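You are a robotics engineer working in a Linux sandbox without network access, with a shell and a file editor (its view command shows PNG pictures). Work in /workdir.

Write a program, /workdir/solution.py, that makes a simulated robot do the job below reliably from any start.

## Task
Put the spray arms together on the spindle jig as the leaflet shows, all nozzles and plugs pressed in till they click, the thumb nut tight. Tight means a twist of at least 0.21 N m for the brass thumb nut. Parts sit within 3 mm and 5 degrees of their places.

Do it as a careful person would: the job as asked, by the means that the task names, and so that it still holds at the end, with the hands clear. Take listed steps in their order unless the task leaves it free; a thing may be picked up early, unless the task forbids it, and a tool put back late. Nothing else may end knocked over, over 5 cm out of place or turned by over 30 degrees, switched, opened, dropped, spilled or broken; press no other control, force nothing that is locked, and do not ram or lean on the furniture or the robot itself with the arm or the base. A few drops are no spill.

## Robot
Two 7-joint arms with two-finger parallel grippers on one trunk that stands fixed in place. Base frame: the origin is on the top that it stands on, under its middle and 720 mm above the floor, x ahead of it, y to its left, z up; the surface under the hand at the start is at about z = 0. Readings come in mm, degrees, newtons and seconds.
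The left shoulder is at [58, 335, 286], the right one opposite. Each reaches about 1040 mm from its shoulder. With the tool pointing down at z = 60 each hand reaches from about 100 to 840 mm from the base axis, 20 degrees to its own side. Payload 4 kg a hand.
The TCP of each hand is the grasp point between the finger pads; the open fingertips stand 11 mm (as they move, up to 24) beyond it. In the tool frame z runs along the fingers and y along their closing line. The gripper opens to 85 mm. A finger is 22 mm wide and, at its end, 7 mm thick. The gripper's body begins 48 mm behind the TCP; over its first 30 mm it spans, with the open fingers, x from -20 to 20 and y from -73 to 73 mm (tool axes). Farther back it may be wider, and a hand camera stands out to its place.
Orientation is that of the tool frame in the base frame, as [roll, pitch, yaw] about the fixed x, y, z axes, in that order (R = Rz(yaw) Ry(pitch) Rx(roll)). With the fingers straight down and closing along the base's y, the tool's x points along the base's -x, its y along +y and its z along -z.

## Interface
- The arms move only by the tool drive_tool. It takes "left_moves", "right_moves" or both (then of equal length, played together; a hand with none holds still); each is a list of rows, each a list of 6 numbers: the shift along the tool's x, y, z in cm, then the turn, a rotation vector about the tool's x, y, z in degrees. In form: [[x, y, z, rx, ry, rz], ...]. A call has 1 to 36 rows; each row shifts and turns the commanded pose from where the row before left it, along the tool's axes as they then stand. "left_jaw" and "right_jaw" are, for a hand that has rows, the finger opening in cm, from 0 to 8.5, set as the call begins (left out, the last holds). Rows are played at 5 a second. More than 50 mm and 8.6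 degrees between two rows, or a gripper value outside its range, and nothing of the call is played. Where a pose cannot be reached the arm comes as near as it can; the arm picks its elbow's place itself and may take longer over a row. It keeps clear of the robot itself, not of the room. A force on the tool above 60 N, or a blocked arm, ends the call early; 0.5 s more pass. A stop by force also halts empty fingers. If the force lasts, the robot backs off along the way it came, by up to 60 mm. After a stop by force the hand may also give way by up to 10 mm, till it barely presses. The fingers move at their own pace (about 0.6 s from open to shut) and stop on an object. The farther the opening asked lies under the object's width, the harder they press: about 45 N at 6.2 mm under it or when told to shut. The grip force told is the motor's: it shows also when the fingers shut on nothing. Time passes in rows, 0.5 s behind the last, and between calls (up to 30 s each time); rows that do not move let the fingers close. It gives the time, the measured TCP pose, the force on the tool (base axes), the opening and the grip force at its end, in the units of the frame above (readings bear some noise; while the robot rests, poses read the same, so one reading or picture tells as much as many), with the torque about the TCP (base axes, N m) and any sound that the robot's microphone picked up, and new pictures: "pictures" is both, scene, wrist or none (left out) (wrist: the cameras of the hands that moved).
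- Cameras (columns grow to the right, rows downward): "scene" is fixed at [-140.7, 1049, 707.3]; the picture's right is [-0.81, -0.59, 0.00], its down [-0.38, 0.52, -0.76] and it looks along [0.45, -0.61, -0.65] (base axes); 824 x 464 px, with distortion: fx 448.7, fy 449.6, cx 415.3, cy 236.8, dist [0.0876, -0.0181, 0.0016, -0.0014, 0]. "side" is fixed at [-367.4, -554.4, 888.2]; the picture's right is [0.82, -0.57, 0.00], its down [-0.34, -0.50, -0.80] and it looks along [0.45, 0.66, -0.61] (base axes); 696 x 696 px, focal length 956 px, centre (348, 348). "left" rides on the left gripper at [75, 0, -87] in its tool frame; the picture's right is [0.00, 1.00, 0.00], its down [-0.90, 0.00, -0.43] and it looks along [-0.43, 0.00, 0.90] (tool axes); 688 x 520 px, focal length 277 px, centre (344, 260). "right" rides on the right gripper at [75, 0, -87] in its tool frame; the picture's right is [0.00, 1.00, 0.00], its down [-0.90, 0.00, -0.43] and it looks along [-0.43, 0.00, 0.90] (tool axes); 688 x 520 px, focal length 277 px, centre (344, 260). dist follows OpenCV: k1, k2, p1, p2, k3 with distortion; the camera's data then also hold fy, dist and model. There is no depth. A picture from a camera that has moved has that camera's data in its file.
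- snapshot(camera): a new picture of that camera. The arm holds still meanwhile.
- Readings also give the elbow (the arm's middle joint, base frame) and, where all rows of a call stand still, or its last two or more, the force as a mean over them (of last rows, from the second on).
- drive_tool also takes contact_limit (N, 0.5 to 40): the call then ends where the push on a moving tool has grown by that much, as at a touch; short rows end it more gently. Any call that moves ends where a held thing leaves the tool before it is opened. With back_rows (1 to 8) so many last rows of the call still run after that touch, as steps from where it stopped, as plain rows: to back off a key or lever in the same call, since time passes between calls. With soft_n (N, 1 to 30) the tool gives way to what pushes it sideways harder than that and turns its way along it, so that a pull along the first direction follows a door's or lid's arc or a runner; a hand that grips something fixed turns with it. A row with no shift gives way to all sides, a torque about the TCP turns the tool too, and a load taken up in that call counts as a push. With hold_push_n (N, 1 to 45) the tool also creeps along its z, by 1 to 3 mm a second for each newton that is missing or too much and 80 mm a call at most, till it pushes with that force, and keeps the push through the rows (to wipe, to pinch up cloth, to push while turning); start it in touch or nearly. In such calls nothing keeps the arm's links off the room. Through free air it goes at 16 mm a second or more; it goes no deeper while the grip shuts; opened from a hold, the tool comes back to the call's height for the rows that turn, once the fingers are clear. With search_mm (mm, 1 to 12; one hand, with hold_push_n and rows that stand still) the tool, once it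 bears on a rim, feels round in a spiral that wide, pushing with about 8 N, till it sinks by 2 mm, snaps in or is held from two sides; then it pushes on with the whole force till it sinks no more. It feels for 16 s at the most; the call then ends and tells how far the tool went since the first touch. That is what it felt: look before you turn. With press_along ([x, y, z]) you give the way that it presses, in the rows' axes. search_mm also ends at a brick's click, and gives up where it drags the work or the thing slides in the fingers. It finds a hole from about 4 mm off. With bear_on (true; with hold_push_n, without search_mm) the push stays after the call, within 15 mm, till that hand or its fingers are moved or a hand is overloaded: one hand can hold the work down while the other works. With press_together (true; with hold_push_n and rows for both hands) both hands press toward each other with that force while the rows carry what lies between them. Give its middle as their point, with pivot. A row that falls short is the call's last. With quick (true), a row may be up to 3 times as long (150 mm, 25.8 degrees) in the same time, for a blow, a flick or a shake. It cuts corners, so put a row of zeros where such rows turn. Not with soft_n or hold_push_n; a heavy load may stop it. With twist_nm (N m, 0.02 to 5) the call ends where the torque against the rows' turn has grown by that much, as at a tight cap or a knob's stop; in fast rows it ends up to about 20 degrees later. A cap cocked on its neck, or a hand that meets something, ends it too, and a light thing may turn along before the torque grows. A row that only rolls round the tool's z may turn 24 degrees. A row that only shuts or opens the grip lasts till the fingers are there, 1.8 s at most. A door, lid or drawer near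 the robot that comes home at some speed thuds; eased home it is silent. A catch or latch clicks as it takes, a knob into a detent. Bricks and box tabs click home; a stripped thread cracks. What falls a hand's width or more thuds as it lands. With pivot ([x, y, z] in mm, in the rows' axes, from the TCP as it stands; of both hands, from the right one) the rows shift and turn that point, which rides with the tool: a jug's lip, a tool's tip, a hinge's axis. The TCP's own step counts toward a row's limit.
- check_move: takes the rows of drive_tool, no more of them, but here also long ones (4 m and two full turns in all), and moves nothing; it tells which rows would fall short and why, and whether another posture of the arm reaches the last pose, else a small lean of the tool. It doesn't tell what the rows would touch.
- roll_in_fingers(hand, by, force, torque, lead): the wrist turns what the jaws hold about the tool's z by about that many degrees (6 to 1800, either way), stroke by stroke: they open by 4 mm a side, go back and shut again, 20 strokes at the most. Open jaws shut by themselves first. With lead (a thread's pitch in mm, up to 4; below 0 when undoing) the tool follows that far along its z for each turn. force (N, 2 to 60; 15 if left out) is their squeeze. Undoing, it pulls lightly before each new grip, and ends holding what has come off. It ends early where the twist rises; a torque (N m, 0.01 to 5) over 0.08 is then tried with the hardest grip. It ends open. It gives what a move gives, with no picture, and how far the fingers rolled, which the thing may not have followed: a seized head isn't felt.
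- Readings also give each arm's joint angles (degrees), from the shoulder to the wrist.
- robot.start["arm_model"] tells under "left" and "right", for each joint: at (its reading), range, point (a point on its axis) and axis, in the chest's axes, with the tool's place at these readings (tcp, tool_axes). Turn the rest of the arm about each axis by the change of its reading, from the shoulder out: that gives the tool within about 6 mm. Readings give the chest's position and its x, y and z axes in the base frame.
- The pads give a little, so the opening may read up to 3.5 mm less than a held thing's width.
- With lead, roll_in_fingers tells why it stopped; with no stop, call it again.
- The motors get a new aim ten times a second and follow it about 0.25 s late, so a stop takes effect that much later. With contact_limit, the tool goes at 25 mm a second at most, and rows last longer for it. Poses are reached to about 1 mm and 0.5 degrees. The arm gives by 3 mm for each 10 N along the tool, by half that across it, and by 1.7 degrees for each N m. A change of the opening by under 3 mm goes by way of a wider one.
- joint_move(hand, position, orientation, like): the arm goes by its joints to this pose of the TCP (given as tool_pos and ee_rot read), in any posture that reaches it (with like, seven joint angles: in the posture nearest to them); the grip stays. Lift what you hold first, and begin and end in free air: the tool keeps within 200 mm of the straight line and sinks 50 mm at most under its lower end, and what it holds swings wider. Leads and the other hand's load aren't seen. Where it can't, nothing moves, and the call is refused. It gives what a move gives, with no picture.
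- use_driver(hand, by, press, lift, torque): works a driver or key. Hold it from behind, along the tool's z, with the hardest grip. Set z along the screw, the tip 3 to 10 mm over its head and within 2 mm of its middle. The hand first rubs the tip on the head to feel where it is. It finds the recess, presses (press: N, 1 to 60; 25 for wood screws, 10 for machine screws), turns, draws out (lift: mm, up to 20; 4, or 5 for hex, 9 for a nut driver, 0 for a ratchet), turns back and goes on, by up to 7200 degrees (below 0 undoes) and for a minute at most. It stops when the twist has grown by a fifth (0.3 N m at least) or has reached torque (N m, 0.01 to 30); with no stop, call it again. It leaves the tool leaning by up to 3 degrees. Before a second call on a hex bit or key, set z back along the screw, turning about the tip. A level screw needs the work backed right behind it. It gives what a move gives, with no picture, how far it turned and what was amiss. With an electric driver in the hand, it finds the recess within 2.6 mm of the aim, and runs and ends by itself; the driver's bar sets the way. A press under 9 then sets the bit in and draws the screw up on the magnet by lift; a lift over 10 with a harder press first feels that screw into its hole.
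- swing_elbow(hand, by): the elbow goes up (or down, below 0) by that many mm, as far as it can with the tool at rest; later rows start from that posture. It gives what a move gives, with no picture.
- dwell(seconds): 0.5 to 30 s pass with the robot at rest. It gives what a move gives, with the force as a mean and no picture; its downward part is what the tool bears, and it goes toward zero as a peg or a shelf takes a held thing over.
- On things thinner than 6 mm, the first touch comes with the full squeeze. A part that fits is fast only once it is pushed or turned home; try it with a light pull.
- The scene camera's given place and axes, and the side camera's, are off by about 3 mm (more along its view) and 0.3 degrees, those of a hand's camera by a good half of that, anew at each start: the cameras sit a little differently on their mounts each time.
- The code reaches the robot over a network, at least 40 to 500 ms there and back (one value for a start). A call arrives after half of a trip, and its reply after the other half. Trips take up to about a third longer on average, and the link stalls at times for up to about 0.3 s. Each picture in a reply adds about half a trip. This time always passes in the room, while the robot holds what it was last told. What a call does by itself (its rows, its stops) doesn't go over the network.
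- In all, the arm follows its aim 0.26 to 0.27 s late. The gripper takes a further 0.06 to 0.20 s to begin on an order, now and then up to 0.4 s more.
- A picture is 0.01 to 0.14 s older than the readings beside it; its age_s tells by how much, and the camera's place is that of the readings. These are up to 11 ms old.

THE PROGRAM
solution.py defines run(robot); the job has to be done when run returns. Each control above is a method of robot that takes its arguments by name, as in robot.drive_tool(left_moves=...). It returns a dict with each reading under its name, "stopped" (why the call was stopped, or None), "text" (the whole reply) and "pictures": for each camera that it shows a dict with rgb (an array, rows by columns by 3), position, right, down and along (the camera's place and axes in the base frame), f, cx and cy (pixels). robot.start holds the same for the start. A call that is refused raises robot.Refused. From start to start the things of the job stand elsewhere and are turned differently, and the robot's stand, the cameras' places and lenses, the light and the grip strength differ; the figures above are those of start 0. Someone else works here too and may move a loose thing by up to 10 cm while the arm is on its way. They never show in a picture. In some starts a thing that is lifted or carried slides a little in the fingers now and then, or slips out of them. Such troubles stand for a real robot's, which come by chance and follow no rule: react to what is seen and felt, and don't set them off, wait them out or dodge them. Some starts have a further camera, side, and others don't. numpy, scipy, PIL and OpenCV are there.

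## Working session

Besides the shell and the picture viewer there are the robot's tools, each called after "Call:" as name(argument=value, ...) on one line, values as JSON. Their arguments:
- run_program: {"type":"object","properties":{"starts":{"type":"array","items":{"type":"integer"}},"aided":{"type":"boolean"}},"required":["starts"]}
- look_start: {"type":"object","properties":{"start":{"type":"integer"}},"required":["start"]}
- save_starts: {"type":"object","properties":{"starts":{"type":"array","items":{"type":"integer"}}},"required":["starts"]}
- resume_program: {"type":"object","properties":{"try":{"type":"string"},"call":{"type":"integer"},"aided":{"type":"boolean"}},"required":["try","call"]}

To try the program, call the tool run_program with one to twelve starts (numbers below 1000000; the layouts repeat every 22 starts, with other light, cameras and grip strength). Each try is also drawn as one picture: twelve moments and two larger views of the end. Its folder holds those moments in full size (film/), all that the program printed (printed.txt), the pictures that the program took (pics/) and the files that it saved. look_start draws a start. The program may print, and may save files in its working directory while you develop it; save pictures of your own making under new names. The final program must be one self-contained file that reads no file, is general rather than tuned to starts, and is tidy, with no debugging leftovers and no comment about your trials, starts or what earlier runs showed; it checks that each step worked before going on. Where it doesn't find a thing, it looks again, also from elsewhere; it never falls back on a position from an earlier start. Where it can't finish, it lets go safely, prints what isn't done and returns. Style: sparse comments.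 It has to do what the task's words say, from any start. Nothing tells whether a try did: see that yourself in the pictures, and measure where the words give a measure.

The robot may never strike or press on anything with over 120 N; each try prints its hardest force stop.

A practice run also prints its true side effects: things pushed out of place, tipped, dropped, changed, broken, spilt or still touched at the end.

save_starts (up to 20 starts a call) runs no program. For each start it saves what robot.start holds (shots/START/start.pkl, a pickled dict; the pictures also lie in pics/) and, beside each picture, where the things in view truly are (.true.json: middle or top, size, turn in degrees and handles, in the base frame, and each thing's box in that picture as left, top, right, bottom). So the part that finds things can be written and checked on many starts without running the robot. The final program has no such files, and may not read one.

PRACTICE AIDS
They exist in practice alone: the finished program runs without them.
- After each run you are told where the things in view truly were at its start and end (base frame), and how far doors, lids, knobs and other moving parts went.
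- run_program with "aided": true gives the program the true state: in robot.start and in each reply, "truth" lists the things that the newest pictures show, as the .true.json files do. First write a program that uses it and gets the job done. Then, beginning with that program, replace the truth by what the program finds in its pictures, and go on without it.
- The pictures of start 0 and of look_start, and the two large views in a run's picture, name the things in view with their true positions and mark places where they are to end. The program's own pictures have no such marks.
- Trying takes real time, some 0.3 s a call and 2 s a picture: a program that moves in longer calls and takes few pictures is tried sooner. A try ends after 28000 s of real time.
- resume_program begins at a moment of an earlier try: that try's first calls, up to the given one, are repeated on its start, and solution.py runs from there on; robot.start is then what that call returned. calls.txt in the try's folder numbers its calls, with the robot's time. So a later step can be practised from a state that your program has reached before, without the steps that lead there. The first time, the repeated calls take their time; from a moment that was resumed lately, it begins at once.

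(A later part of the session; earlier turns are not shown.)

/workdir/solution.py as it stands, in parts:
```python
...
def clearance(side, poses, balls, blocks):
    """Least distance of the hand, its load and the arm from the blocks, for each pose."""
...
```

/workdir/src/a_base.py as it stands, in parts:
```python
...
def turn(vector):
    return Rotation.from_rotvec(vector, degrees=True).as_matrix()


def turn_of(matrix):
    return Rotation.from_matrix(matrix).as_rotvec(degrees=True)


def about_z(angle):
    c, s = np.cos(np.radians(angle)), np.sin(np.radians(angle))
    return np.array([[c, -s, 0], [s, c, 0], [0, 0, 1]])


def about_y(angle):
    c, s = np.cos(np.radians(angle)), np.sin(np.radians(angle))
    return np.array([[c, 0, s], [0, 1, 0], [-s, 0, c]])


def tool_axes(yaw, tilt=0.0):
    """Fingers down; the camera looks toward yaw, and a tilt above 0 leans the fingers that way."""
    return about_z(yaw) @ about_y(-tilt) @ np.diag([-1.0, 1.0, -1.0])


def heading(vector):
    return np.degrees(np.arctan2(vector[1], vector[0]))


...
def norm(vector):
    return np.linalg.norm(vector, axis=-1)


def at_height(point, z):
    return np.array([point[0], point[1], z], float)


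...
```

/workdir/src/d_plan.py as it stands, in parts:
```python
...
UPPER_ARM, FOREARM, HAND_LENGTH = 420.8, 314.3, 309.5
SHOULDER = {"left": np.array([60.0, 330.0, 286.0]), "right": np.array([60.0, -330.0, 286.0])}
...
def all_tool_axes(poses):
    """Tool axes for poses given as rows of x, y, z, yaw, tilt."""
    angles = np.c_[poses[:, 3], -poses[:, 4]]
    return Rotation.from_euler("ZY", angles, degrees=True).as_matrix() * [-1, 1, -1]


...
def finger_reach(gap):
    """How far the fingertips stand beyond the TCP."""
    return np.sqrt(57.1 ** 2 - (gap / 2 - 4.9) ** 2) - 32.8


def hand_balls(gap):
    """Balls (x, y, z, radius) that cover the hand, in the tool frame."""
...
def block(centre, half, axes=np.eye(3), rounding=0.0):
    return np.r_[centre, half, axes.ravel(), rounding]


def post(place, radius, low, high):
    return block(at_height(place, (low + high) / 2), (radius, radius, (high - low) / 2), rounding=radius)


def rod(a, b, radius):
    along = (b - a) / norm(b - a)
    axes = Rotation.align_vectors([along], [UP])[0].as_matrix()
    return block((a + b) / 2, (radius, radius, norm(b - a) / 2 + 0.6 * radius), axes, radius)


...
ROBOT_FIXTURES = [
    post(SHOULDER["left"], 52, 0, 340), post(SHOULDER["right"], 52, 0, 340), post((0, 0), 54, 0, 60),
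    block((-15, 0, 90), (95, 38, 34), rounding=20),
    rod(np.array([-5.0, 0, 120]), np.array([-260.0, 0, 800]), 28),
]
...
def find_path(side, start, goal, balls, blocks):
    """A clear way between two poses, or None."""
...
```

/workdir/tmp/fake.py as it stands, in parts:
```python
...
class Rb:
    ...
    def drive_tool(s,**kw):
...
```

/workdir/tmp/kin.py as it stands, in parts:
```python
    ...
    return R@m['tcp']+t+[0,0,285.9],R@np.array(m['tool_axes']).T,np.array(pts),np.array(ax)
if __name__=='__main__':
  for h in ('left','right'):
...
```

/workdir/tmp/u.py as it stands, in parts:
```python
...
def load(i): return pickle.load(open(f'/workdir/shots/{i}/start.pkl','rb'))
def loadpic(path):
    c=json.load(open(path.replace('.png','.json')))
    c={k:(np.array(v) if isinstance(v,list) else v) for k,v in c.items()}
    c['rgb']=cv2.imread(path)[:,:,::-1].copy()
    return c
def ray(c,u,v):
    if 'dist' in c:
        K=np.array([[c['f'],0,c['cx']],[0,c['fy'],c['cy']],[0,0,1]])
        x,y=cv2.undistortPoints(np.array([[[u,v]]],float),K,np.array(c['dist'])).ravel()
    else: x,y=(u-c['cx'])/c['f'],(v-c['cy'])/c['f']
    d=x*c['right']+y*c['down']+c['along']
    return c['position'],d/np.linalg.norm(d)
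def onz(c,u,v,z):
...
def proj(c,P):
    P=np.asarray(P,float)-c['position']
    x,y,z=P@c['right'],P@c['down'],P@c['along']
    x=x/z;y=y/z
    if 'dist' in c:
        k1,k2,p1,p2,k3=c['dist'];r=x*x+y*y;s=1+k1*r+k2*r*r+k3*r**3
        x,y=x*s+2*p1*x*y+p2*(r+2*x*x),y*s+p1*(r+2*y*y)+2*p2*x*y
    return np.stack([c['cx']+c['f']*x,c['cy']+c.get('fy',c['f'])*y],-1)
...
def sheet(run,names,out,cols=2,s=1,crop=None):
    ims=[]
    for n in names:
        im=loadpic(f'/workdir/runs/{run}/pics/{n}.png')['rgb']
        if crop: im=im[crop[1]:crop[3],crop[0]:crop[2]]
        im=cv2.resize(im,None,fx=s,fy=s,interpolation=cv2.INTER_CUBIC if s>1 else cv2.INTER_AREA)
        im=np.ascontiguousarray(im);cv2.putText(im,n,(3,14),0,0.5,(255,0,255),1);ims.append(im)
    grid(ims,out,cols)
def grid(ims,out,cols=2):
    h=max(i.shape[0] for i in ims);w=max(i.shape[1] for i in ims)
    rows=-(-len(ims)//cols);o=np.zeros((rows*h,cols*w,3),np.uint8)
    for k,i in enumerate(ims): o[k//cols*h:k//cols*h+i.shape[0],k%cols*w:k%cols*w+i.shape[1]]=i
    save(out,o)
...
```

View /workdir/tmp/a.png

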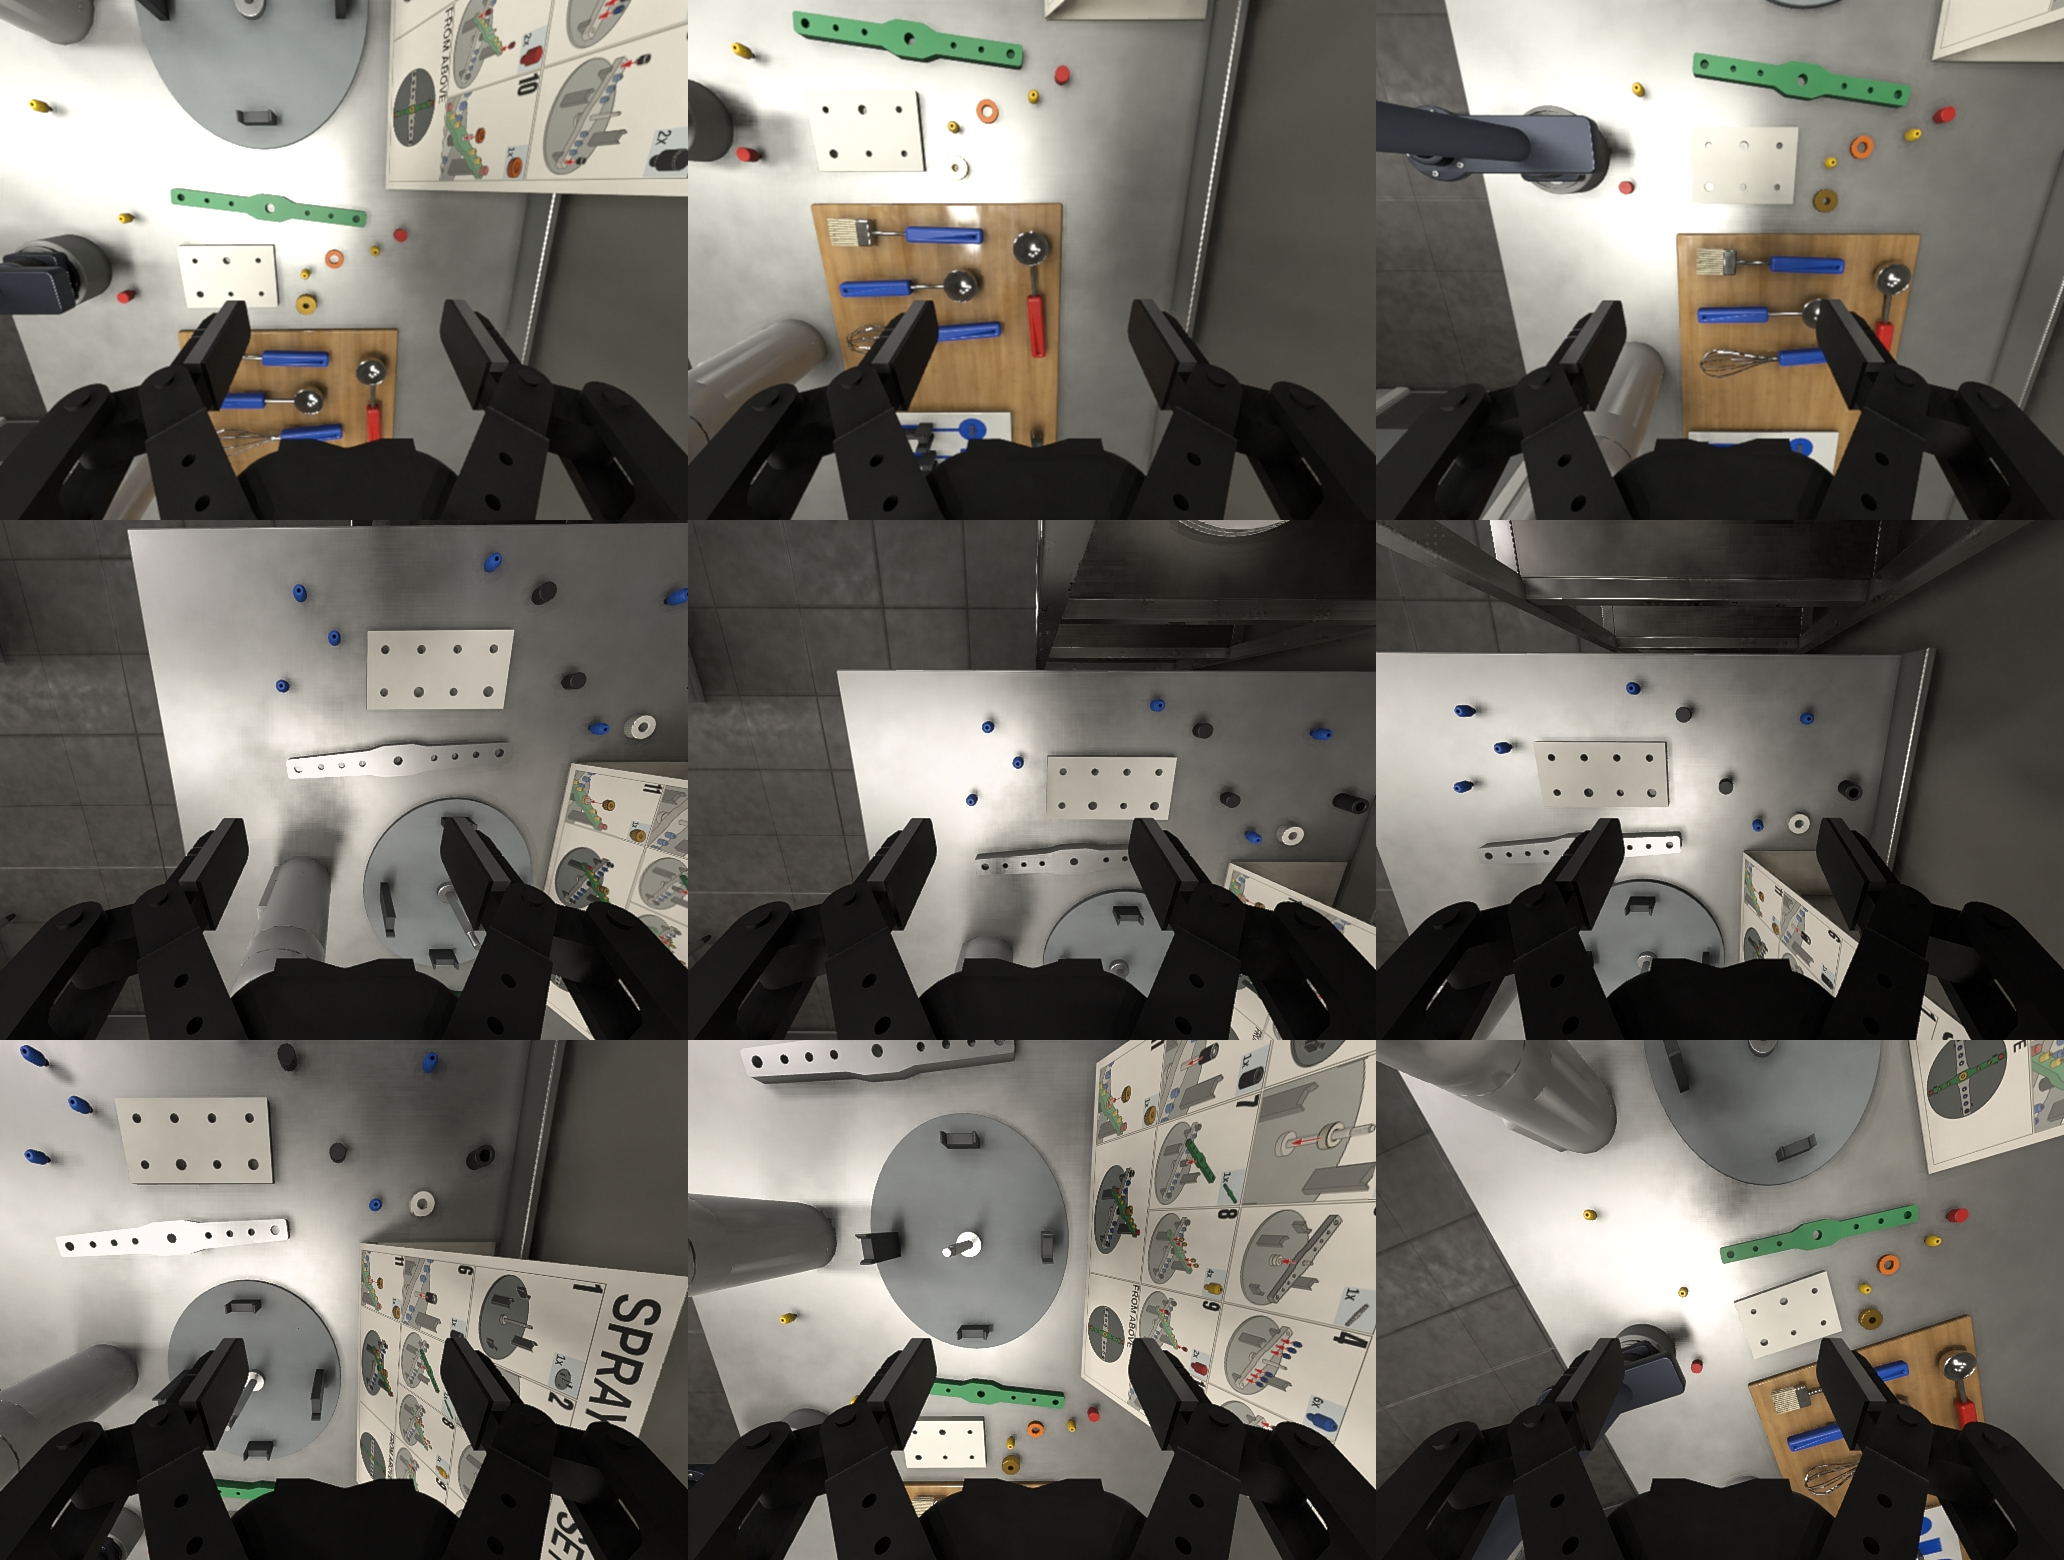

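View /workdir/start0/pics/000_scene.png

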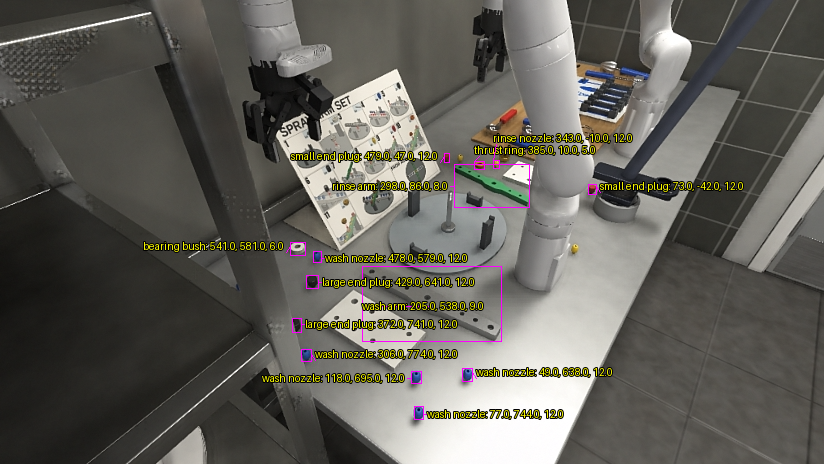

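```bash
cd /workdir/tmp && cat > mos.py <<'E'
from u import *
import glob
def views(s,run='007'):
    return [loadpic(f) for f in sorted(glob.glob(f'/workdir/runs/{run}_start{s}/pics/*.png')) if '/000_' not in f and ('left' in f or 'right' in f)]
def mosaic(vs,z=0,S=2.0,X=(-150,800),Y=(-250,1050)):
    y,x=np.meshgrid(np.arange(Y[1],Y[0],-S),np.arange(X[1],X[0],-S))
    P=np.stack([x,y,0*x+z],-1);best=np.zeros(x.shape);out=np.zeros(x.shape+(3,),np.uint8)
    for c in vs:
        uv=proj(c,P).astype(np.float32);u,v=uv[...,0],uv[...,1]
        ok=(u>4)&(u<683)&(v>4)&((v<288)|((v<425)&(abs(u-344)<85)))&((P-c['position'])@c['along']>0)
        w=ok/np.linalg.norm(P-c['position'],axis=-1)
        im=cv2.remap(c['rgb'],u,v,cv2.INTER_LINEAR);m=w>best;out[m]=im[m];best[m]=w[m]
    for k in range(-200,1100,100):
        cv2.putText(out,str(k),(int((Y[1]-k)/S)-10,10),0,0.35,(255,0,255));cv2.line(out,(int((Y[1]-k)/S),10),(int((Y[1]-k)/S),18),(255,0,255))
        cv2.putText(out,str(k),(8,int((X[1]-k)/S)+4),0,0.35,(255,0,255));cv2.line(out,(0,int((X[1]-k)/S)),(8,int((X[1]-k)/S)),(255,0,255))
    return out
if __name__=='__main__':
    ims=[]
    for s in (0,1,2,3,4,5,6,7,9,11,12,21):
        m=mosaic(views(s));cv2.putText(m,str(s),(30,40),0,1,(0,255,255),2);ims.append(m)
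    grid(ims,'a.png',3)
E
python mos.py
```

```text
(no output)
```

View /workdir/tmp/a.png

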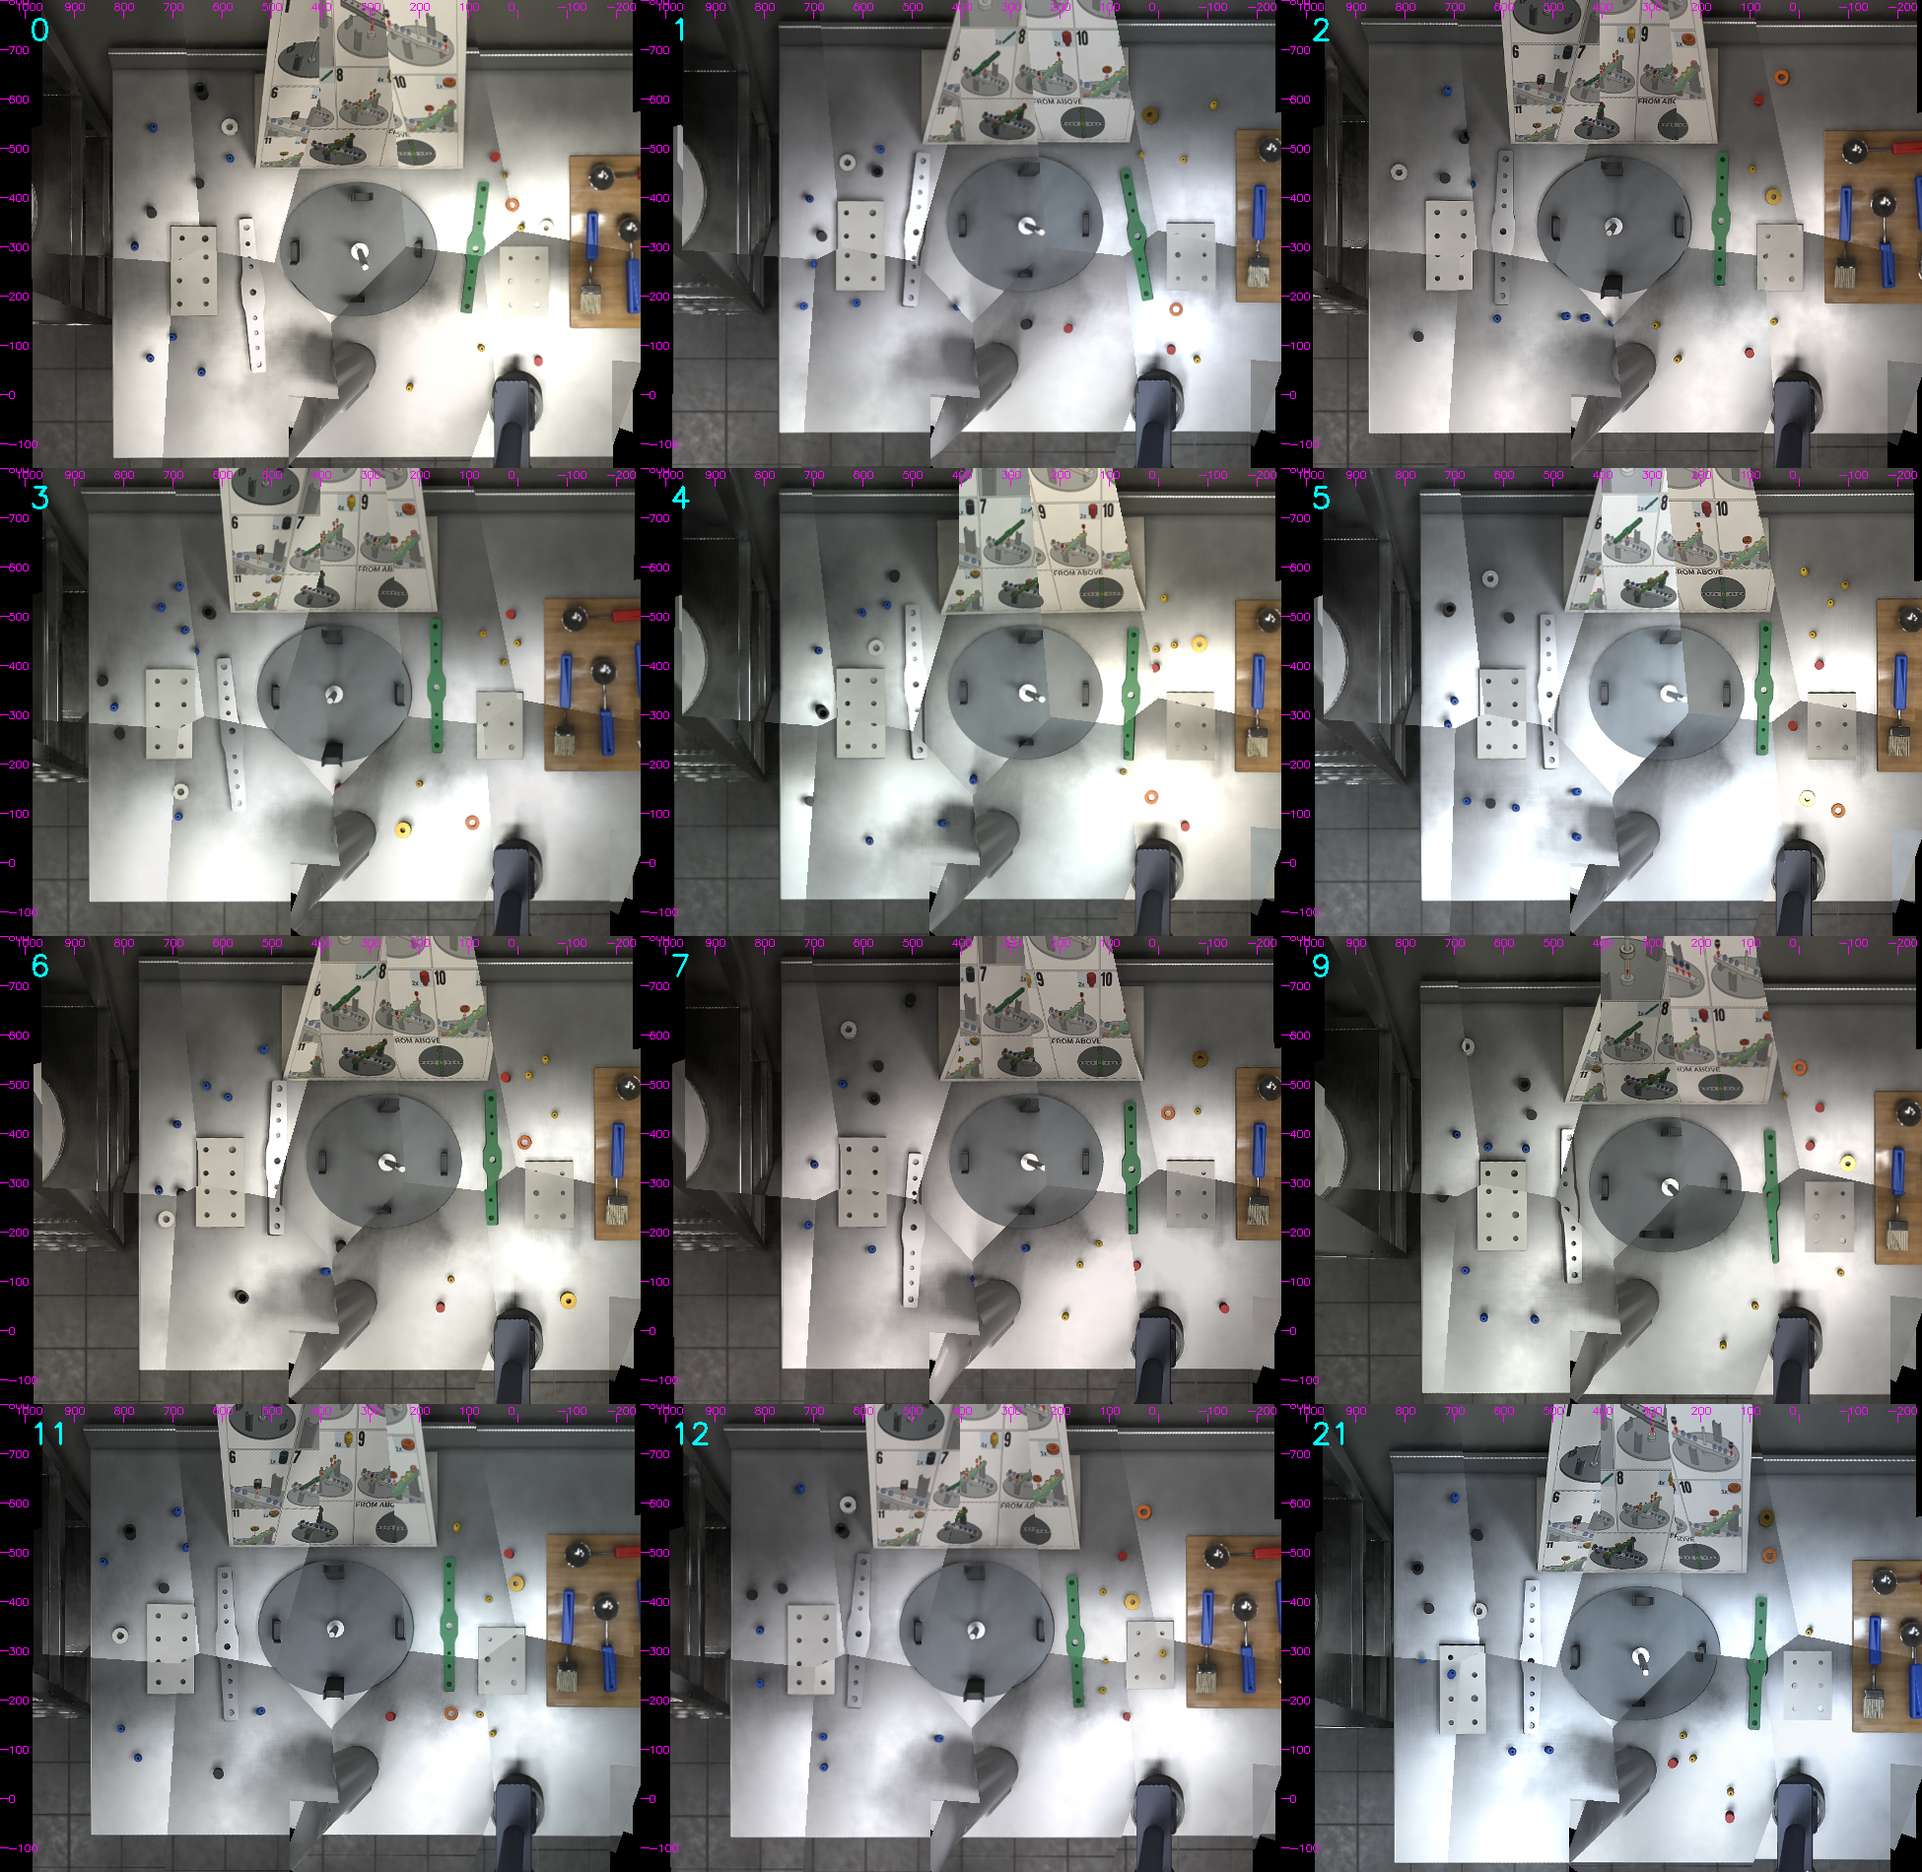

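```bash
cd /workdir
python - <<'E'
import pickle,json,glob,numpy as np
s=pickle.load(open('shots/0/start.pkl','rb'))
print([j['range'] for j in s['arm_model']['left']['joints']] if 'joints' in s['arm_model']['left'] else s['arm_model']['left'])
for i in range(22):
    T={}
    for f in glob.glob(f'shots/{i}/pics/*.true.json'):
        for t in json.load(open(f))['things']: T[(t['name'],)+tuple(t['centre'])]=t
    out=[]
    for k in T:
        d=np.hypot(k[1]-60,k[2]-330);b=np.degrees(np.arctan2(k[2]-330,k[1]-60))
        if d<135: out.append(f'{k[0][:9]} r{d:.0f} b{b:.0f}')
        if np.hypot(k[1],k[2])<110: out.append(f'{k[0][:9]} pole {k[1]:.0f},{k[2]:.0f}')
    print(i,len(T),out)
E
head -c 1500 runs/007_start0/printed.txt
```

```text
{'at': [-26.06, 21.87, 18.8, 75.91, -6.92, 83.32, -135.58], 'range': [[-175.0, 175.0], [-126.0, 126.0], [-175.0, 175.0], [2.0, 145.0], [-175.0, 175.0], [-117.0, 117.0], [-175.0, 175.0]], 'point': [[60.0, 330.0, -128.3], [57.6, 334.8, 0.0], [125.2, 375.0, 195.3], [200.0, 404.8, 389.7], [352.2, 545.1, 364.8], [427.5, 618.6, 352.5], [427.6, 618.6, 185.1]], 'axis': [[0.0, 0.0, -1.0], [-0.4394, 0.8983, 0.0], [0.3346, 0.1637, 0.928], [-0.6846, 0.7189, 0.1201], [0.7095, 0.6951, -0.116], [-0.6998, 0.7144, 0.0004], [0.0, 0.0005, -1.0]], 'slides': [False, False, False, False, False, False, False], 'tcp': [427.6, 618.7, 43.0], 'tool_axes': [[-1.0, 0.0001, 0.0], [0.0001, 1.0, 0.0005], [0.0, 0.0005, -1.0]]}
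0 16 ['small end pole 73,-42']
1 16 ['large end r107 b-39', 'small end pole 94,-26']
2 16 ['wash nozz r100 b31', 'rinse noz r97 b-32']
3 16 ['small end r105 b18']
4 16 ['wash nozz r117 b80', 'wash nozz r123 b22', 'small end pole 79,-54']
5 16 ['wash nozz r129 b92']
6 16 ['wash nozz r93 b48', 'large end r124 b13']
7 16 ['wash nozz r70 b49', 'wash nozz r125 b-29']
8 16 ['small end r118 b-117']
9 16 []
10 16 []
11 16 ['small end r129 b-35']
12 16 []
13 16 ['wash nozz r113 b-47', 'wash nozz r78 b11']
14 16 ['wash nozz r107 b23', 'rinse noz r125 b-12']
15 16 ['small end pole 90,56']
16 16 ['rinse noz r114 b-14', 'small end r83 b18']
17 16 ['small end r114 b-8', 'small end pole 92,35']
18 16 []
19 16 ['thrust ri pole 75,74', 'rinse noz r93 b-59']
20 16 ['rinse noz pole 22,81']
21 16 ['wash nozz r124 b129', 'rinse noz r124 b-55', 'small end r85 b-78']
right [400.  60. 300. -90. -10.] [0.  0.4 0.1] 13 [ 55.  24.  16.  78. -15.  72.  53.] [45. 24. -0. 78. -8. 71. 47.] [-19.  17.   2.] 3.3 []
right [ 440. -140.  300.  -90.  -10.] [ 1.9  2.7 -0.8] 6 [ 36.  15.  20.  93. -16.  72.  79.] [ 20.  14.  -0.  92. -10.  70.  73.] [-5. 22. -3.] 6.2 []
right [200. -90. 300. -90. -10.] [-1.5 -3.1 -1.5] 7 [ 58. -10.   4. 118.  -6.  64.  39.] [ 53.  -9.   0. 117.  -7.  64.  39.] [ 7. -8.  3.] 8.6 []
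right [ 380. -420.  300. -120.    0.] [ 0.8 -1.5  1.1] 11 [ 20.   5.  40. 104.  -4.  73.  81.] [-16.   5.  -0. 103.  -0.  72.  76.] [10. 15. -1.] 11.7 []
left [130. 560. 300. -90. -10.] [-0.7 -1.1 -1.3] 13 [-37. -18.  22. 122.  13.  66. -36.] [-68. -16.  -0. 122.   4.  65. -23.] [-65.  30.  -7.] 15.0 []
left [140. 720. 300. -90. -10.] [-1.   0.1  2.1] 5 [-42.   7.  39. 103.  -3.  62.  -8.] [-77.   6.   0. 102.   3.  62. -14.] [22. -4. -1.] 17.6 []
left [420. 700. 300. -90. -10.] [ 0.6 -0.2 -1.4] 8 [-22.  26.  31.  79.  -7.  71. -39.] [-41.  24.   0.  78.   8.  72. -51.] [ 41. -42.  -5.] 20.9 []
left [440. 500. 300. -90. -10.] [-4.  -0.9  1.1] 6 [  5.  13.  28.  95.   4.  70. -69.] [-17.  13.   0.  94.  10.  71. -76.] [  5. -32.  -0.] 22.9 []
left [380. 290. 300. -90. -10.] [0.2 1.6 0.3] 6 [  29.    4.   15.  104.    9.   74. -107.] [  16.    5.    0.  104.   10.   74. -109.] [-2. -2. -2.] 25.2 []
left [ 160.   90.  300. -110.  -10.] [0.2 2.3 0.7] 9 [  59.    1.  -15.  108.    6.   80. -146.] [  74.    1.    0.  108.    6.   79. -146.] [ 4.  2. 
```

```bash
cd /workdir && cat > lib2.py <<'E'
LOGF = open('log.txt', 'w')
def log(*a):
    print(*a, file=LOGF, flush=True)
np.set_printoptions(precision=2, suppress=True, linewidth=200)
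class Hand:
    def __init__(s, robot, side):
        s.r, s.side = robot, side; s.take(robot.start)
    def take(s, o, tag=None):
        s.p = np.array(o[s.side + '_tool_pos'], float)
        s.R = Rotation.from_euler('xyz', o[s.side + '_ee_rot'], degrees=True).as_matrix()
        s.q = o[s.side + '_joint angles']; s.elbow = np.array(o[s.side + '_elbow']); s.o = o
        s.f = np.array(o[s.side + '_ft_force']); s.gap = o[s.side + '_finger_gap']
        yaw = heading(s.R[:, 1]) - 90
        z = about_z(-yaw) @ s.R[:, 2]
        s.pose = np.r_[s.p, yaw, np.degrees(np.arctan2(z[0], -z[2]))]
        if tag:
            extra = [l for l in o['text'].split('\n') if not l.startswith(('left_', 'right_', 't:', 'chest', 'left joints', 'right joints', 'truth'))]
            log(tag, s.pose.round(1), 'F', s.f, 'T', o[s.side + '_wrist_torque'], 'gap', s.gap, o[s.side + '_grasp_force'], 'J3', round(s.q[2]), o['stopped'] or '', o['t'], extra or '', [k for k in o if not k.startswith(('left', 'right', 'chest')) and k not in ('t', 'text', 'stopped', 'pictures', 'truth')] or '')
        return o
    def blocks(s):
        w = s.p - HAND_LENGTH * s.R[:, 2]
        return [rod(SHOULDER[s.side], s.elbow, 55), rod(s.elbow, w, 55), rod(w, s.p - 40 * s.R[:, 2], 95)]
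    def drive(s, rows, tag='drive', jaw=None, **kw):
        if jaw is not None: kw[s.side + '_jaw'] = jaw / 10
        return s.take(s.r.drive_tool(**{s.side + '_moves': rows}, **kw), tag)
    def travel(s, goal, blocks, gap=None, load=None, **kw):
        goal = np.array(goal, float)
        balls = hand_balls(gap or s.gap)
        if load is not None: balls = np.vstack([balls, load])
        path = find_path(s.side, s.pose, goal, balls, blocks)
        if path is None:
            raise RuntimeError(f'no path {goal}')
        axes = all_tool_axes(path); axes[0] = s.R
        rows = [np.r_[axes[i].T @ (path[i + 1, :3] - path[i, :3]) / 10, turn_of(axes[i].T @ axes[i + 1])].tolist() for i in range(len(path) - 1)]
        while rows:
            o = s.drive(rows[:36], 'travel', **(kw if len(rows) <= 36 else {})); rows = rows[36:]
        return o
    def shift(s, d, R=None, step=30, rest=0, tag='shift', **kw):
        d = np.array(d, float)
        rv = np.zeros(3) if R is None else turn_of(s.R.T @ R)
        n = int(max(1, np.ceil(norm(d) / step), np.ceil(norm(rv) / 8)))
        rows = [np.r_[(s.R @ turn(rv * i / n)).T @ d / n / 10, rv / n].tolist() for i in range(n)]
        return s.drive(rows + [[0] * 6] * rest, tag, **kw)
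    def go(s, pose, **kw):
        return s.shift(np.array(pose[:3]) - s.p, tool_axes(*pose[3:]), tag='go', **kw)
    def settle(s, pose, tol=0.4):
        for i in range(5):
            if norm(s.p - pose[:3]) < tol and norm(turn_of(s.R @ tool_axes(*pose[3:]).T)) < 0.4: break
            s.go(pose)
    def jaw(s, gap, **kw):
        return s.drive([[0] * 6] * 2, 'jaw', jaw=gap, **kw)
    def snap(s):
        return s.r.snapshot(camera=s.side)['pictures'][s.side]
def room_blocks(J):
    B = [block((0, 0, -100), (2000, 2000, 100)), block(J + [885, 0, 0], (500, 2000, 2000)), block(J + [0, 1020, 0], (2000, 500, 2000)),
         block(J + [0, 0, 5], (135, 157, 5), rounding=120), post(J, 7, 0, 120)]
    B += [block(J + [s * 103, 0, 43], (6, 17, 43)) for s in (-1, 1)] + [block(J + [0, s * 124, 20], (20.5, 6, 20)) for s in (-1, 1)]
    B += [block(J + [162 + 75 + 87, 0, 132 - 49], (100, 212, 153), about_y(29.4))]
    return ROBOT_FIXTURES + B
def grip_pose(axis_xy, low, yaw, tilt, gap, ahead=0.0):
    # tip's lower corner at height low; part axis 'ahead' mm in front of the tip's middle
    R = tool_axes(yaw, tilt)
    tip = at_height(axis_xy, low + 11 * abs(np.sin(np.radians(tilt)))) - ahead * about_z(yaw)[:, 0]
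    return np.r_[tip - finger_reach(gap) * R[:, 2], yaw, tilt]
def up(pose, h): return pose + [0, 0, h, 0, 0]
E
cat > exp1.py <<'E'
def run(robot):
    L, R = Hand(robot, 'left'), Hand(robot, 'right')
    J = np.array([294.6, 319.9, 0]); room = room_blocks(J)
    R.travel((380, -420, 300, -120, 0), room + L.blocks())
    room += R.blocks()
    low = block((0, 0, 0), (2000, 2000, 30))
    # table touch with shut fingers
    L.travel((300, 720, 60, -90, 0), room + [low], gap=85, jaw=0)
    L.jaw(0)
    L.shift((0, 0, -25)); L.shift((0, 0, -15), step=1, contact_limit=4, pictures='wrist'); L.shift((0, 0, 0), rest=2)
    L.shift((0, 0, 12), jaw=32); L.shift((0, 0, -20), step=1, contact_limit=4); L.shift((0, 0, 0), rest=2)
    L.shift((0, 0, 50))
    # bush
    g = grip_pose((541, 581), 1.5, 20, 30, 32, -3)
    L.travel(up(g, 50), room, jaw=50); L.settle(up(g, 50)); L.snap()
    L.go(g, step=15); L.settle(g); L.snap()
    L.jaw(26, pictures='wrist'); off = L.R.T @ (np.array([541, 581, 0]) - L.p)
    L.shift((0, 0, 40), rest=3, pictures='wrist')
    Rp = tool_axes(-100, 30); top = np.r_[J + [0, 0, 126] - Rp @ off, -100, 30]
    L.travel(up(top, 20), room); L.settle(top); L.snap()
    L.shift((0, 0, -15), step=2, contact_limit=4, pictures='wrist')
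    L.shift((0, 0, -30), step=3, contact_limit=5, pictures='wrist')
    L.shift((0, 0, 0), rest=2)
    L.shift((0, 0, top[2] - 126 + 16 - L.p[2]), step=4, contact_limit=6, pictures='wrist')
    L.shift((0, 0, 0), rest=2)
    L.jaw(50, pictures='wrist')
    L.shift((0, 0, 120), pictures='wrist')
E
cat src/a_base.py src/d_plan.py lib2.py exp1.py > solution.py
```

```text
(no output)
```

Call:
run_program(starts=[0])

```text
start 0: the program ran to its end; ended at 74 s after 40 calls; force stops 3, the hardest at 83 N; side effects: none; picture: runs/008_start0/film.png
truly, at the start (base frame, mm): wash arm middle [205.0, 538.0, 9.0], turned 4.0 degrees; rinse arm middle [298.0, 86.0, 8.0], turned -8.0 degrees; bearing bush middle [541.0, 581.0, 6.0], turned -140.0 degrees; spacer sleeve middle [609.0, 636.0, 14.0], turned -97.0 degrees; thrust ring middle [385.0, 10.0, 5.0], turned 40.0 degrees; wash nozzle middle [49.0, 638.0, 12.0], turned -171.0 degrees; wash nozzle middle [478.0, 579.0, 12.0], turned 77.0 degrees; wash nozzle middle [537.0, 737.0, 12.0], turned 3.0 degrees; large end plug middle [429.0, 641.0, 12.0], turned -106.0 degrees; wash nozzle middle [118.0, 695.0, 12.0], turned -39.0 degrees; wash nozzle middle [77.0, 744.0, 12.0], turned 91.0 degrees; wash nozzle middle [306.0, 774.0, 12.0], turned 154.0 degrees; large end plug middle [372.0, 741.0, 12.0], turned 174.0 degrees; rinse nozzle middle [343.0, -10.0, 12.0], turned 90.0 degrees; small end plug middle [73.0, -42.0, 12.0], turned 66.0 degrees; small end plug middle [479.0, 47.0, 12.0], turned -89.0 degrees
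truly, at the end (base frame, mm): wash arm middle [205.0, 538.0, 9.0], turned 4.0 degrees; rinse arm middle [298.0, 86.0, 8.0], turned -8.0 degrees; bearing bush middle [294.0, 320.0, 26.0], turned 99.0 degrees; thrust ring middle [385.0, 10.0, 5.0], turned 40.0 degrees; wash nozzle middle [49.0, 638.0, 12.0], turned -171.0 degrees; wash nozzle middle [478.0, 579.0, 12.0], turned 77.0 degrees; wash nozzle middle [537.0, 737.0, 12.0], turned 3.0 degrees; large end plug middle [429.0, 641.0, 12.0], turned -106.0 degrees; wash nozzle middle [118.0, 695.0, 12.0], turned -39.0 degrees; wash nozzle middle [77.0, 744.0, 12.0], turned 91.0 degrees; wash nozzle middle [306.0, 774.0, 12.0], turned 154.0 degrees; large end plug middle [372.0, 741.0, 12.0], turned 174.0 degrees; rinse nozzle middle [343.0, -10.0, 12.0], turned 90.0 degrees; small end plug middle [73.0, -42.0, 12.0], turned 66.0 degrees; small end plug middle [479.0, 47.0, 12.0], turned -89.0 degrees; rinse nozzle middle [98.0, 74.0, 12.0], turned -142.0 degrees
```

```bash
cd /workdir && cut -c1-330 runs/008_start0/log.txt; ls runs/008_start0/pics/*.png | xargs -n1 basename | tr '\n' ' '
```

```text
travel [ 379.5 -419.7  298.8 -119.9   -0.3] F [-0.4 -0.1  0.8] T [0.01, -0.04, 0.03] gap 85.2 0.1 J3 33  4.0  
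travel [300.4 719.4  60.3 -89.9  -0. ] F [ 0.4 -0.5  0.1] T [-0.02, -0.01, -0.02] gap 0.0 34.7 J3 -2  7.4  
jaw [300.1 719.5  61.  -90.    0.1] F [ 0.4  0.4 -0.4] T [-0.01, 0.01, 0.03] gap 0.0 35.2 J3 -2  8.7  
shift [300.3 720.3  35.4 -90.    0.1] F [ 0.2  1.  -0.5] T [0.01, -0.01, 0.01] gap 0.0 34.6 J3 -2  9.7  
shift [300.4 720.1  23.7 -90.    0.1] F [-1.1 -0.4  0.3] T [0.0, -0.01, -0.04] gap 0.0 34.8 J3 -2 stopped in row 15 (left hand): the force on the tool changed by as much as was asked; the commanded pose now lies on the row's line, as far along as the tool got 13.6 ["stopped in row 15 (left hand): the force on the tool changed by
shift [300.4 720.1  23.7 -90.    0.1] F [-0.6  0.  -0.1] T [-0.02, 0.02, 0.03] gap 0.0 35.0 J3 -2  15.2  
shift [300.4 720.4  35.9 -90.   -0. ] F [ 1.1 -0.2 -0.6] T [-0.02, -0.02, 0.0] gap 32.0 0.0 J3 -2  16.9  
shift [299.9 719.6  23.4 -90.    0.1] F [ 0.  -0.1  1.3] T [0.01, -0.01, 0.0] gap 32.0 0.1 J3 -2 stopped in row 16 (left hand): the force on the tool changed by as much as was asked; the commanded pose now lies on the row's line, as far along as the tool got 20.9 ["stopped in row 16 (left hand): the force on the tool changed by 
shift [300.  719.7  23.4 -90.    0.1] F [-0.1 -0.4  0.2] T [-0.04, 0.0, 0.03] gap 32.0 0.1 J3 -2  22.4  
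shift [301.2 719.8  72.9 -90.   -0. ] F [-0.4  0.   0.9] T [-0.02, -0.02, 0.02] gap 32.0 0.1 J3 -1  23.6  
travel [520.1 581.6  90.9  18.5  31.1] F [-29.    1.7  24.4] T [-1.24, -1.14, -1.47] gap 50.3 1.8 J3 -30  27.6  
go [520.6 582.4  92.3  17.4  31.9] F [-6.8  0.4  2.8] T [-0.18, -0.26, -0.37] gap 54.2 0.5 J3 -32 stopped in row 1 (left hand): the force on the tool passed its limit at 83 N (the readings are from after the stop); the commanded pose is now the measured one 28.8 ['stops so far: 1, the hardest at 83 N', 'stopped in row 1 (left ha
go [520.1 583.4  93.6  18.3  31.1] F [-40.5   2.1  36.6] T [-1.96, -1.71, -2.05] gap 52.0 3.4 J3 -27  29.9 ['stops so far: 1, the hardest at 83 N'] ['stops so far']
go [522.6 581.3  95.6  17.   31.9] F [-6.6 -0.9  5.7] T [-0.3, -0.3, -0.4] gap 54.9 1.7 J3 -30 stopped in row 1 (left hand): the force on the tool passed its limit at 73 N (the readings are from after the stop); the commanded pose is now the measured one 31.0 ['stops so far: 2, the hardest at 83 N', 'stopped in row 1 (left hand)
go [520.8 584.2  96.6  18.5  31.1] F [-34.4   1.7  38.5] T [-2.08, -1.56, -1.73] gap 53.4 5.0 J3 -26  32.1 ['stops so far: 2, the hardest at 83 N'] ['stops so far']
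go [521.3 584.   96.1  18.1  31.5] F [-0.7  0.9  0.2] T [-0.09, -0.09, 0.01] gap 56.7 0.1 J3 -27 stopped in row 1 (left hand): the force on the tool passed its limit at 66 N (the readings are from after the stop); the commanded pose is now the measured one 33.2 ['stops so far: 3, the hardest at 83 N', 'stopped in row 1 (left han
go [531.9 577.6  26.6  20.4  29.6] F [-0.3  0.2  0.3] T [-0.01, -0.03, -0.01] gap 53.3 0.1 J3 -34  35.7 ['stops so far: 3, the hardest at 83 N'] ['stops so far']
go [532.9 580.2  26.9  20.4  29.9] F [-0.1 -0.4  0.3] T [0.05, 0.01, -0.02] gap 53.3 0.1 J3 -35  36.8 ['stops so far: 3, the hardest at 83 N'] ['stops so far']
go [533.2 578.1  27.   20.   30.4] F [ 0.4  0.2 -0.3] T [0.01, 0.04, -0.01] gap 53.3 0.2 J3 -36  37.8 ['stops so far: 3, the hardest at 83 N'] ['stops so far']
go [532.6 577.2  26.8  19.9  30. ] F [ 0.6 -0.5  0.6] T [0.01, 0.0, 0.0] gap 53.3 0.0 J3 -36  38.9 ['stops so far: 3, the hardest at 83 N'] ['stops so far']
go [532.5 578.4  26.7  19.9  29.9] F [-0.3  0.7  0.8] T [0.01, 0.01, 0.03] gap 53.3 0.1 J3 -35  40.0 ['stops so far: 3, the hardest at 83 N'] ['stops so far']
go [532.8 578.4  27.9  19.9  29.9] F [-0.4  0.9 -1.1] T [0.0, 0.01, -0.02] gap 53.3 0.0 J3 -35  41.1 ['stops so far: 3, the hardest at 83 N'] ['stops so far']
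jaw [533.4 577.8  28.2  19.9  29.9] F [0.  0.4 0.3] T [0.02, -0.01, -0.03] gap 31.7 26.6 J3 -35  43.6 ['stops so far: 3, the hardest at 83 N'] ['stops so far']
shift [534.6 577.4  68.3  19.9  29.9] F [ 0.  -0.5 -0.4] T [0.0, 0.02, -0.04] gap 31.7 26.6 J3 -28  45.7 ['stops so far: 3, the hardest at 83 N'] ['stops so far']
travel [292.9 330.  173.1 -99.8  30.3] F [-0.4  0.3 -1.3] T [-0.01, 0.0, -0.01] gap 31.7 26.3 J3 -41  50.7 ['stops so far: 3, the hardest at 83 N'] ['stops so far']
go [ 296.6  326.5  154.5 -100.3   30. ] F [-0.2  0.   0.5] T [0.0, -0.02, -0.03] gap 31.7 26.2 J3 -41  51.8 ['stops so far: 3, the hardest at 83 N'] ['stops so far']
go [ 296.   329.4  154.5 -100.3   30. ] F [-0.5  0.6 -0.6] T [0.01, -0.02, 0.0] gap 31.7 26.5 J3 -41  52.8 ['stops so far: 3, the hardest at 83 N'] ['stops so far']
go [295.9 327.7 154.7 -99.8  30. ] F [ 0.  -0.7  0.1] T [-0.04, 0.01, 0.0] gap 31.7 26.2 J3 -41  53.9 ['stops so far: 3, the hardest at 83 N'] ['stops so far']
go [295.7 327.8 153.3 -99.8  30. ] F [-0.3 -0.3  0.1] T [-0.01, 0.0, 0.0] gap 31.7 26.7 J3 -41  55.0 ['stops so far: 3, the hardest at 83 N'] ['stops so far']
go [ 295.1  328.8  154.3 -100.3   29.6] F [-0.4 -0.1 -0.4] T [0.0, -0.04, -0.04] gap 31.7 26.1 J3 -41  56.1 ['stops so far: 3, the hardest at 83 N'] ['stops so far']
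shift [ 294.9  328.2  139.6 -100.3   29.6] F [ 0.1  0.3 -0.6] T [0.0, 0.0, 0.01] gap 31.7 26.2 J3 -40  59.1 ['stops so far: 3, the hardest at 83 N'] ['stops so far']
shift [ 295.8  328.3  110.3 -100.2   29.7] F [ 4.1 -1.5  1.4] T [-0.04, -0.09, 0.05] gap 31.7 26.1 J3 -38  62.2 ['stops so far: 3, the hardest at 83 N'] ['stops so far']
shift [ 295.8  328.3  110.2 -100.2   29.7] F [ 3.4 -1.1  0.5] T [-0.02, -0.09, 0.0] gap 31.7 26.4 J3 -38  63.9 ['stops so far: 3, the hardest at 83 N'] ['stops so far']
shift [ 295.7  327.8   47.8 -100.3   29.6] F [ 0.5 -0.1 -0.5] T [-0.04, -0.01, -0.05] gap 31.7 26.0 J3 -33 stopped in row 17 (left hand): the force on the tool changed by as much as was asked; the commanded pose now lies on the row's line, as far along as the tool got 68.3 ['stops so far: 3, the hardest at 83 N', "stopped in row
shift [ 295.7  327.8   47.8 -100.3   29.6] F [ 0.3 -0.3  1. ] T [-0.02, 0.01, 0.01] gap 31.7 25.8 J3 -33  70.0 ['stops so far: 3, the hardest at 83 N'] ['stops so far']
jaw [ 295.7  327.8   47.8 -100.3   29.6] F [ 0.2 -0.3 -0.1] T [-0.02, 0.01, 0.0] gap 50.2 0.0 J3 -33  71.6 ['stops so far: 3, the hardest at 83 N'] ['stops so far']
shift [ 297.   328.6  169.3 -100.1   29.4] F [0.2 0.6 0.4] T [-0.04, 0.0, 0.01] gap 50.2 0.2 J3 -43  73.5 ['stops so far: 3, the hardest at 83 N'] ['stops so far']
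000_left.png 000_right.png 000_scene.png 000_side.png 006_left.png 022_left.png 030_left.png 031_left.png 032_left.png 041_left.png 042_left.png 044_left.png 046_left.png 049_left.png 050_left.png 
```

```bash
cd /workdir/tmp && python -c "
from u import *
sheet('008_start0',['022_left','030_left','031_left','041_left','044_left','046_left'],'a.png',3,1)
"; cd ..; python - <<'E'
exec(open('solution.py').read().replace("open('log.txt', 'w')","None"))
J = np.array([294.6, 319.9, 0]); room = room_blocks(J)
for p in ([521.3,584,96.1,18.1,31.5],[532.5,578.4,26.7,19.9,29.9]):
  for gap in (56,):
    print(clearance('left',np.array([p]),hand_balls(gap),room[-1:]))
E
```

```text
[-8.84]
[-27.92]
```

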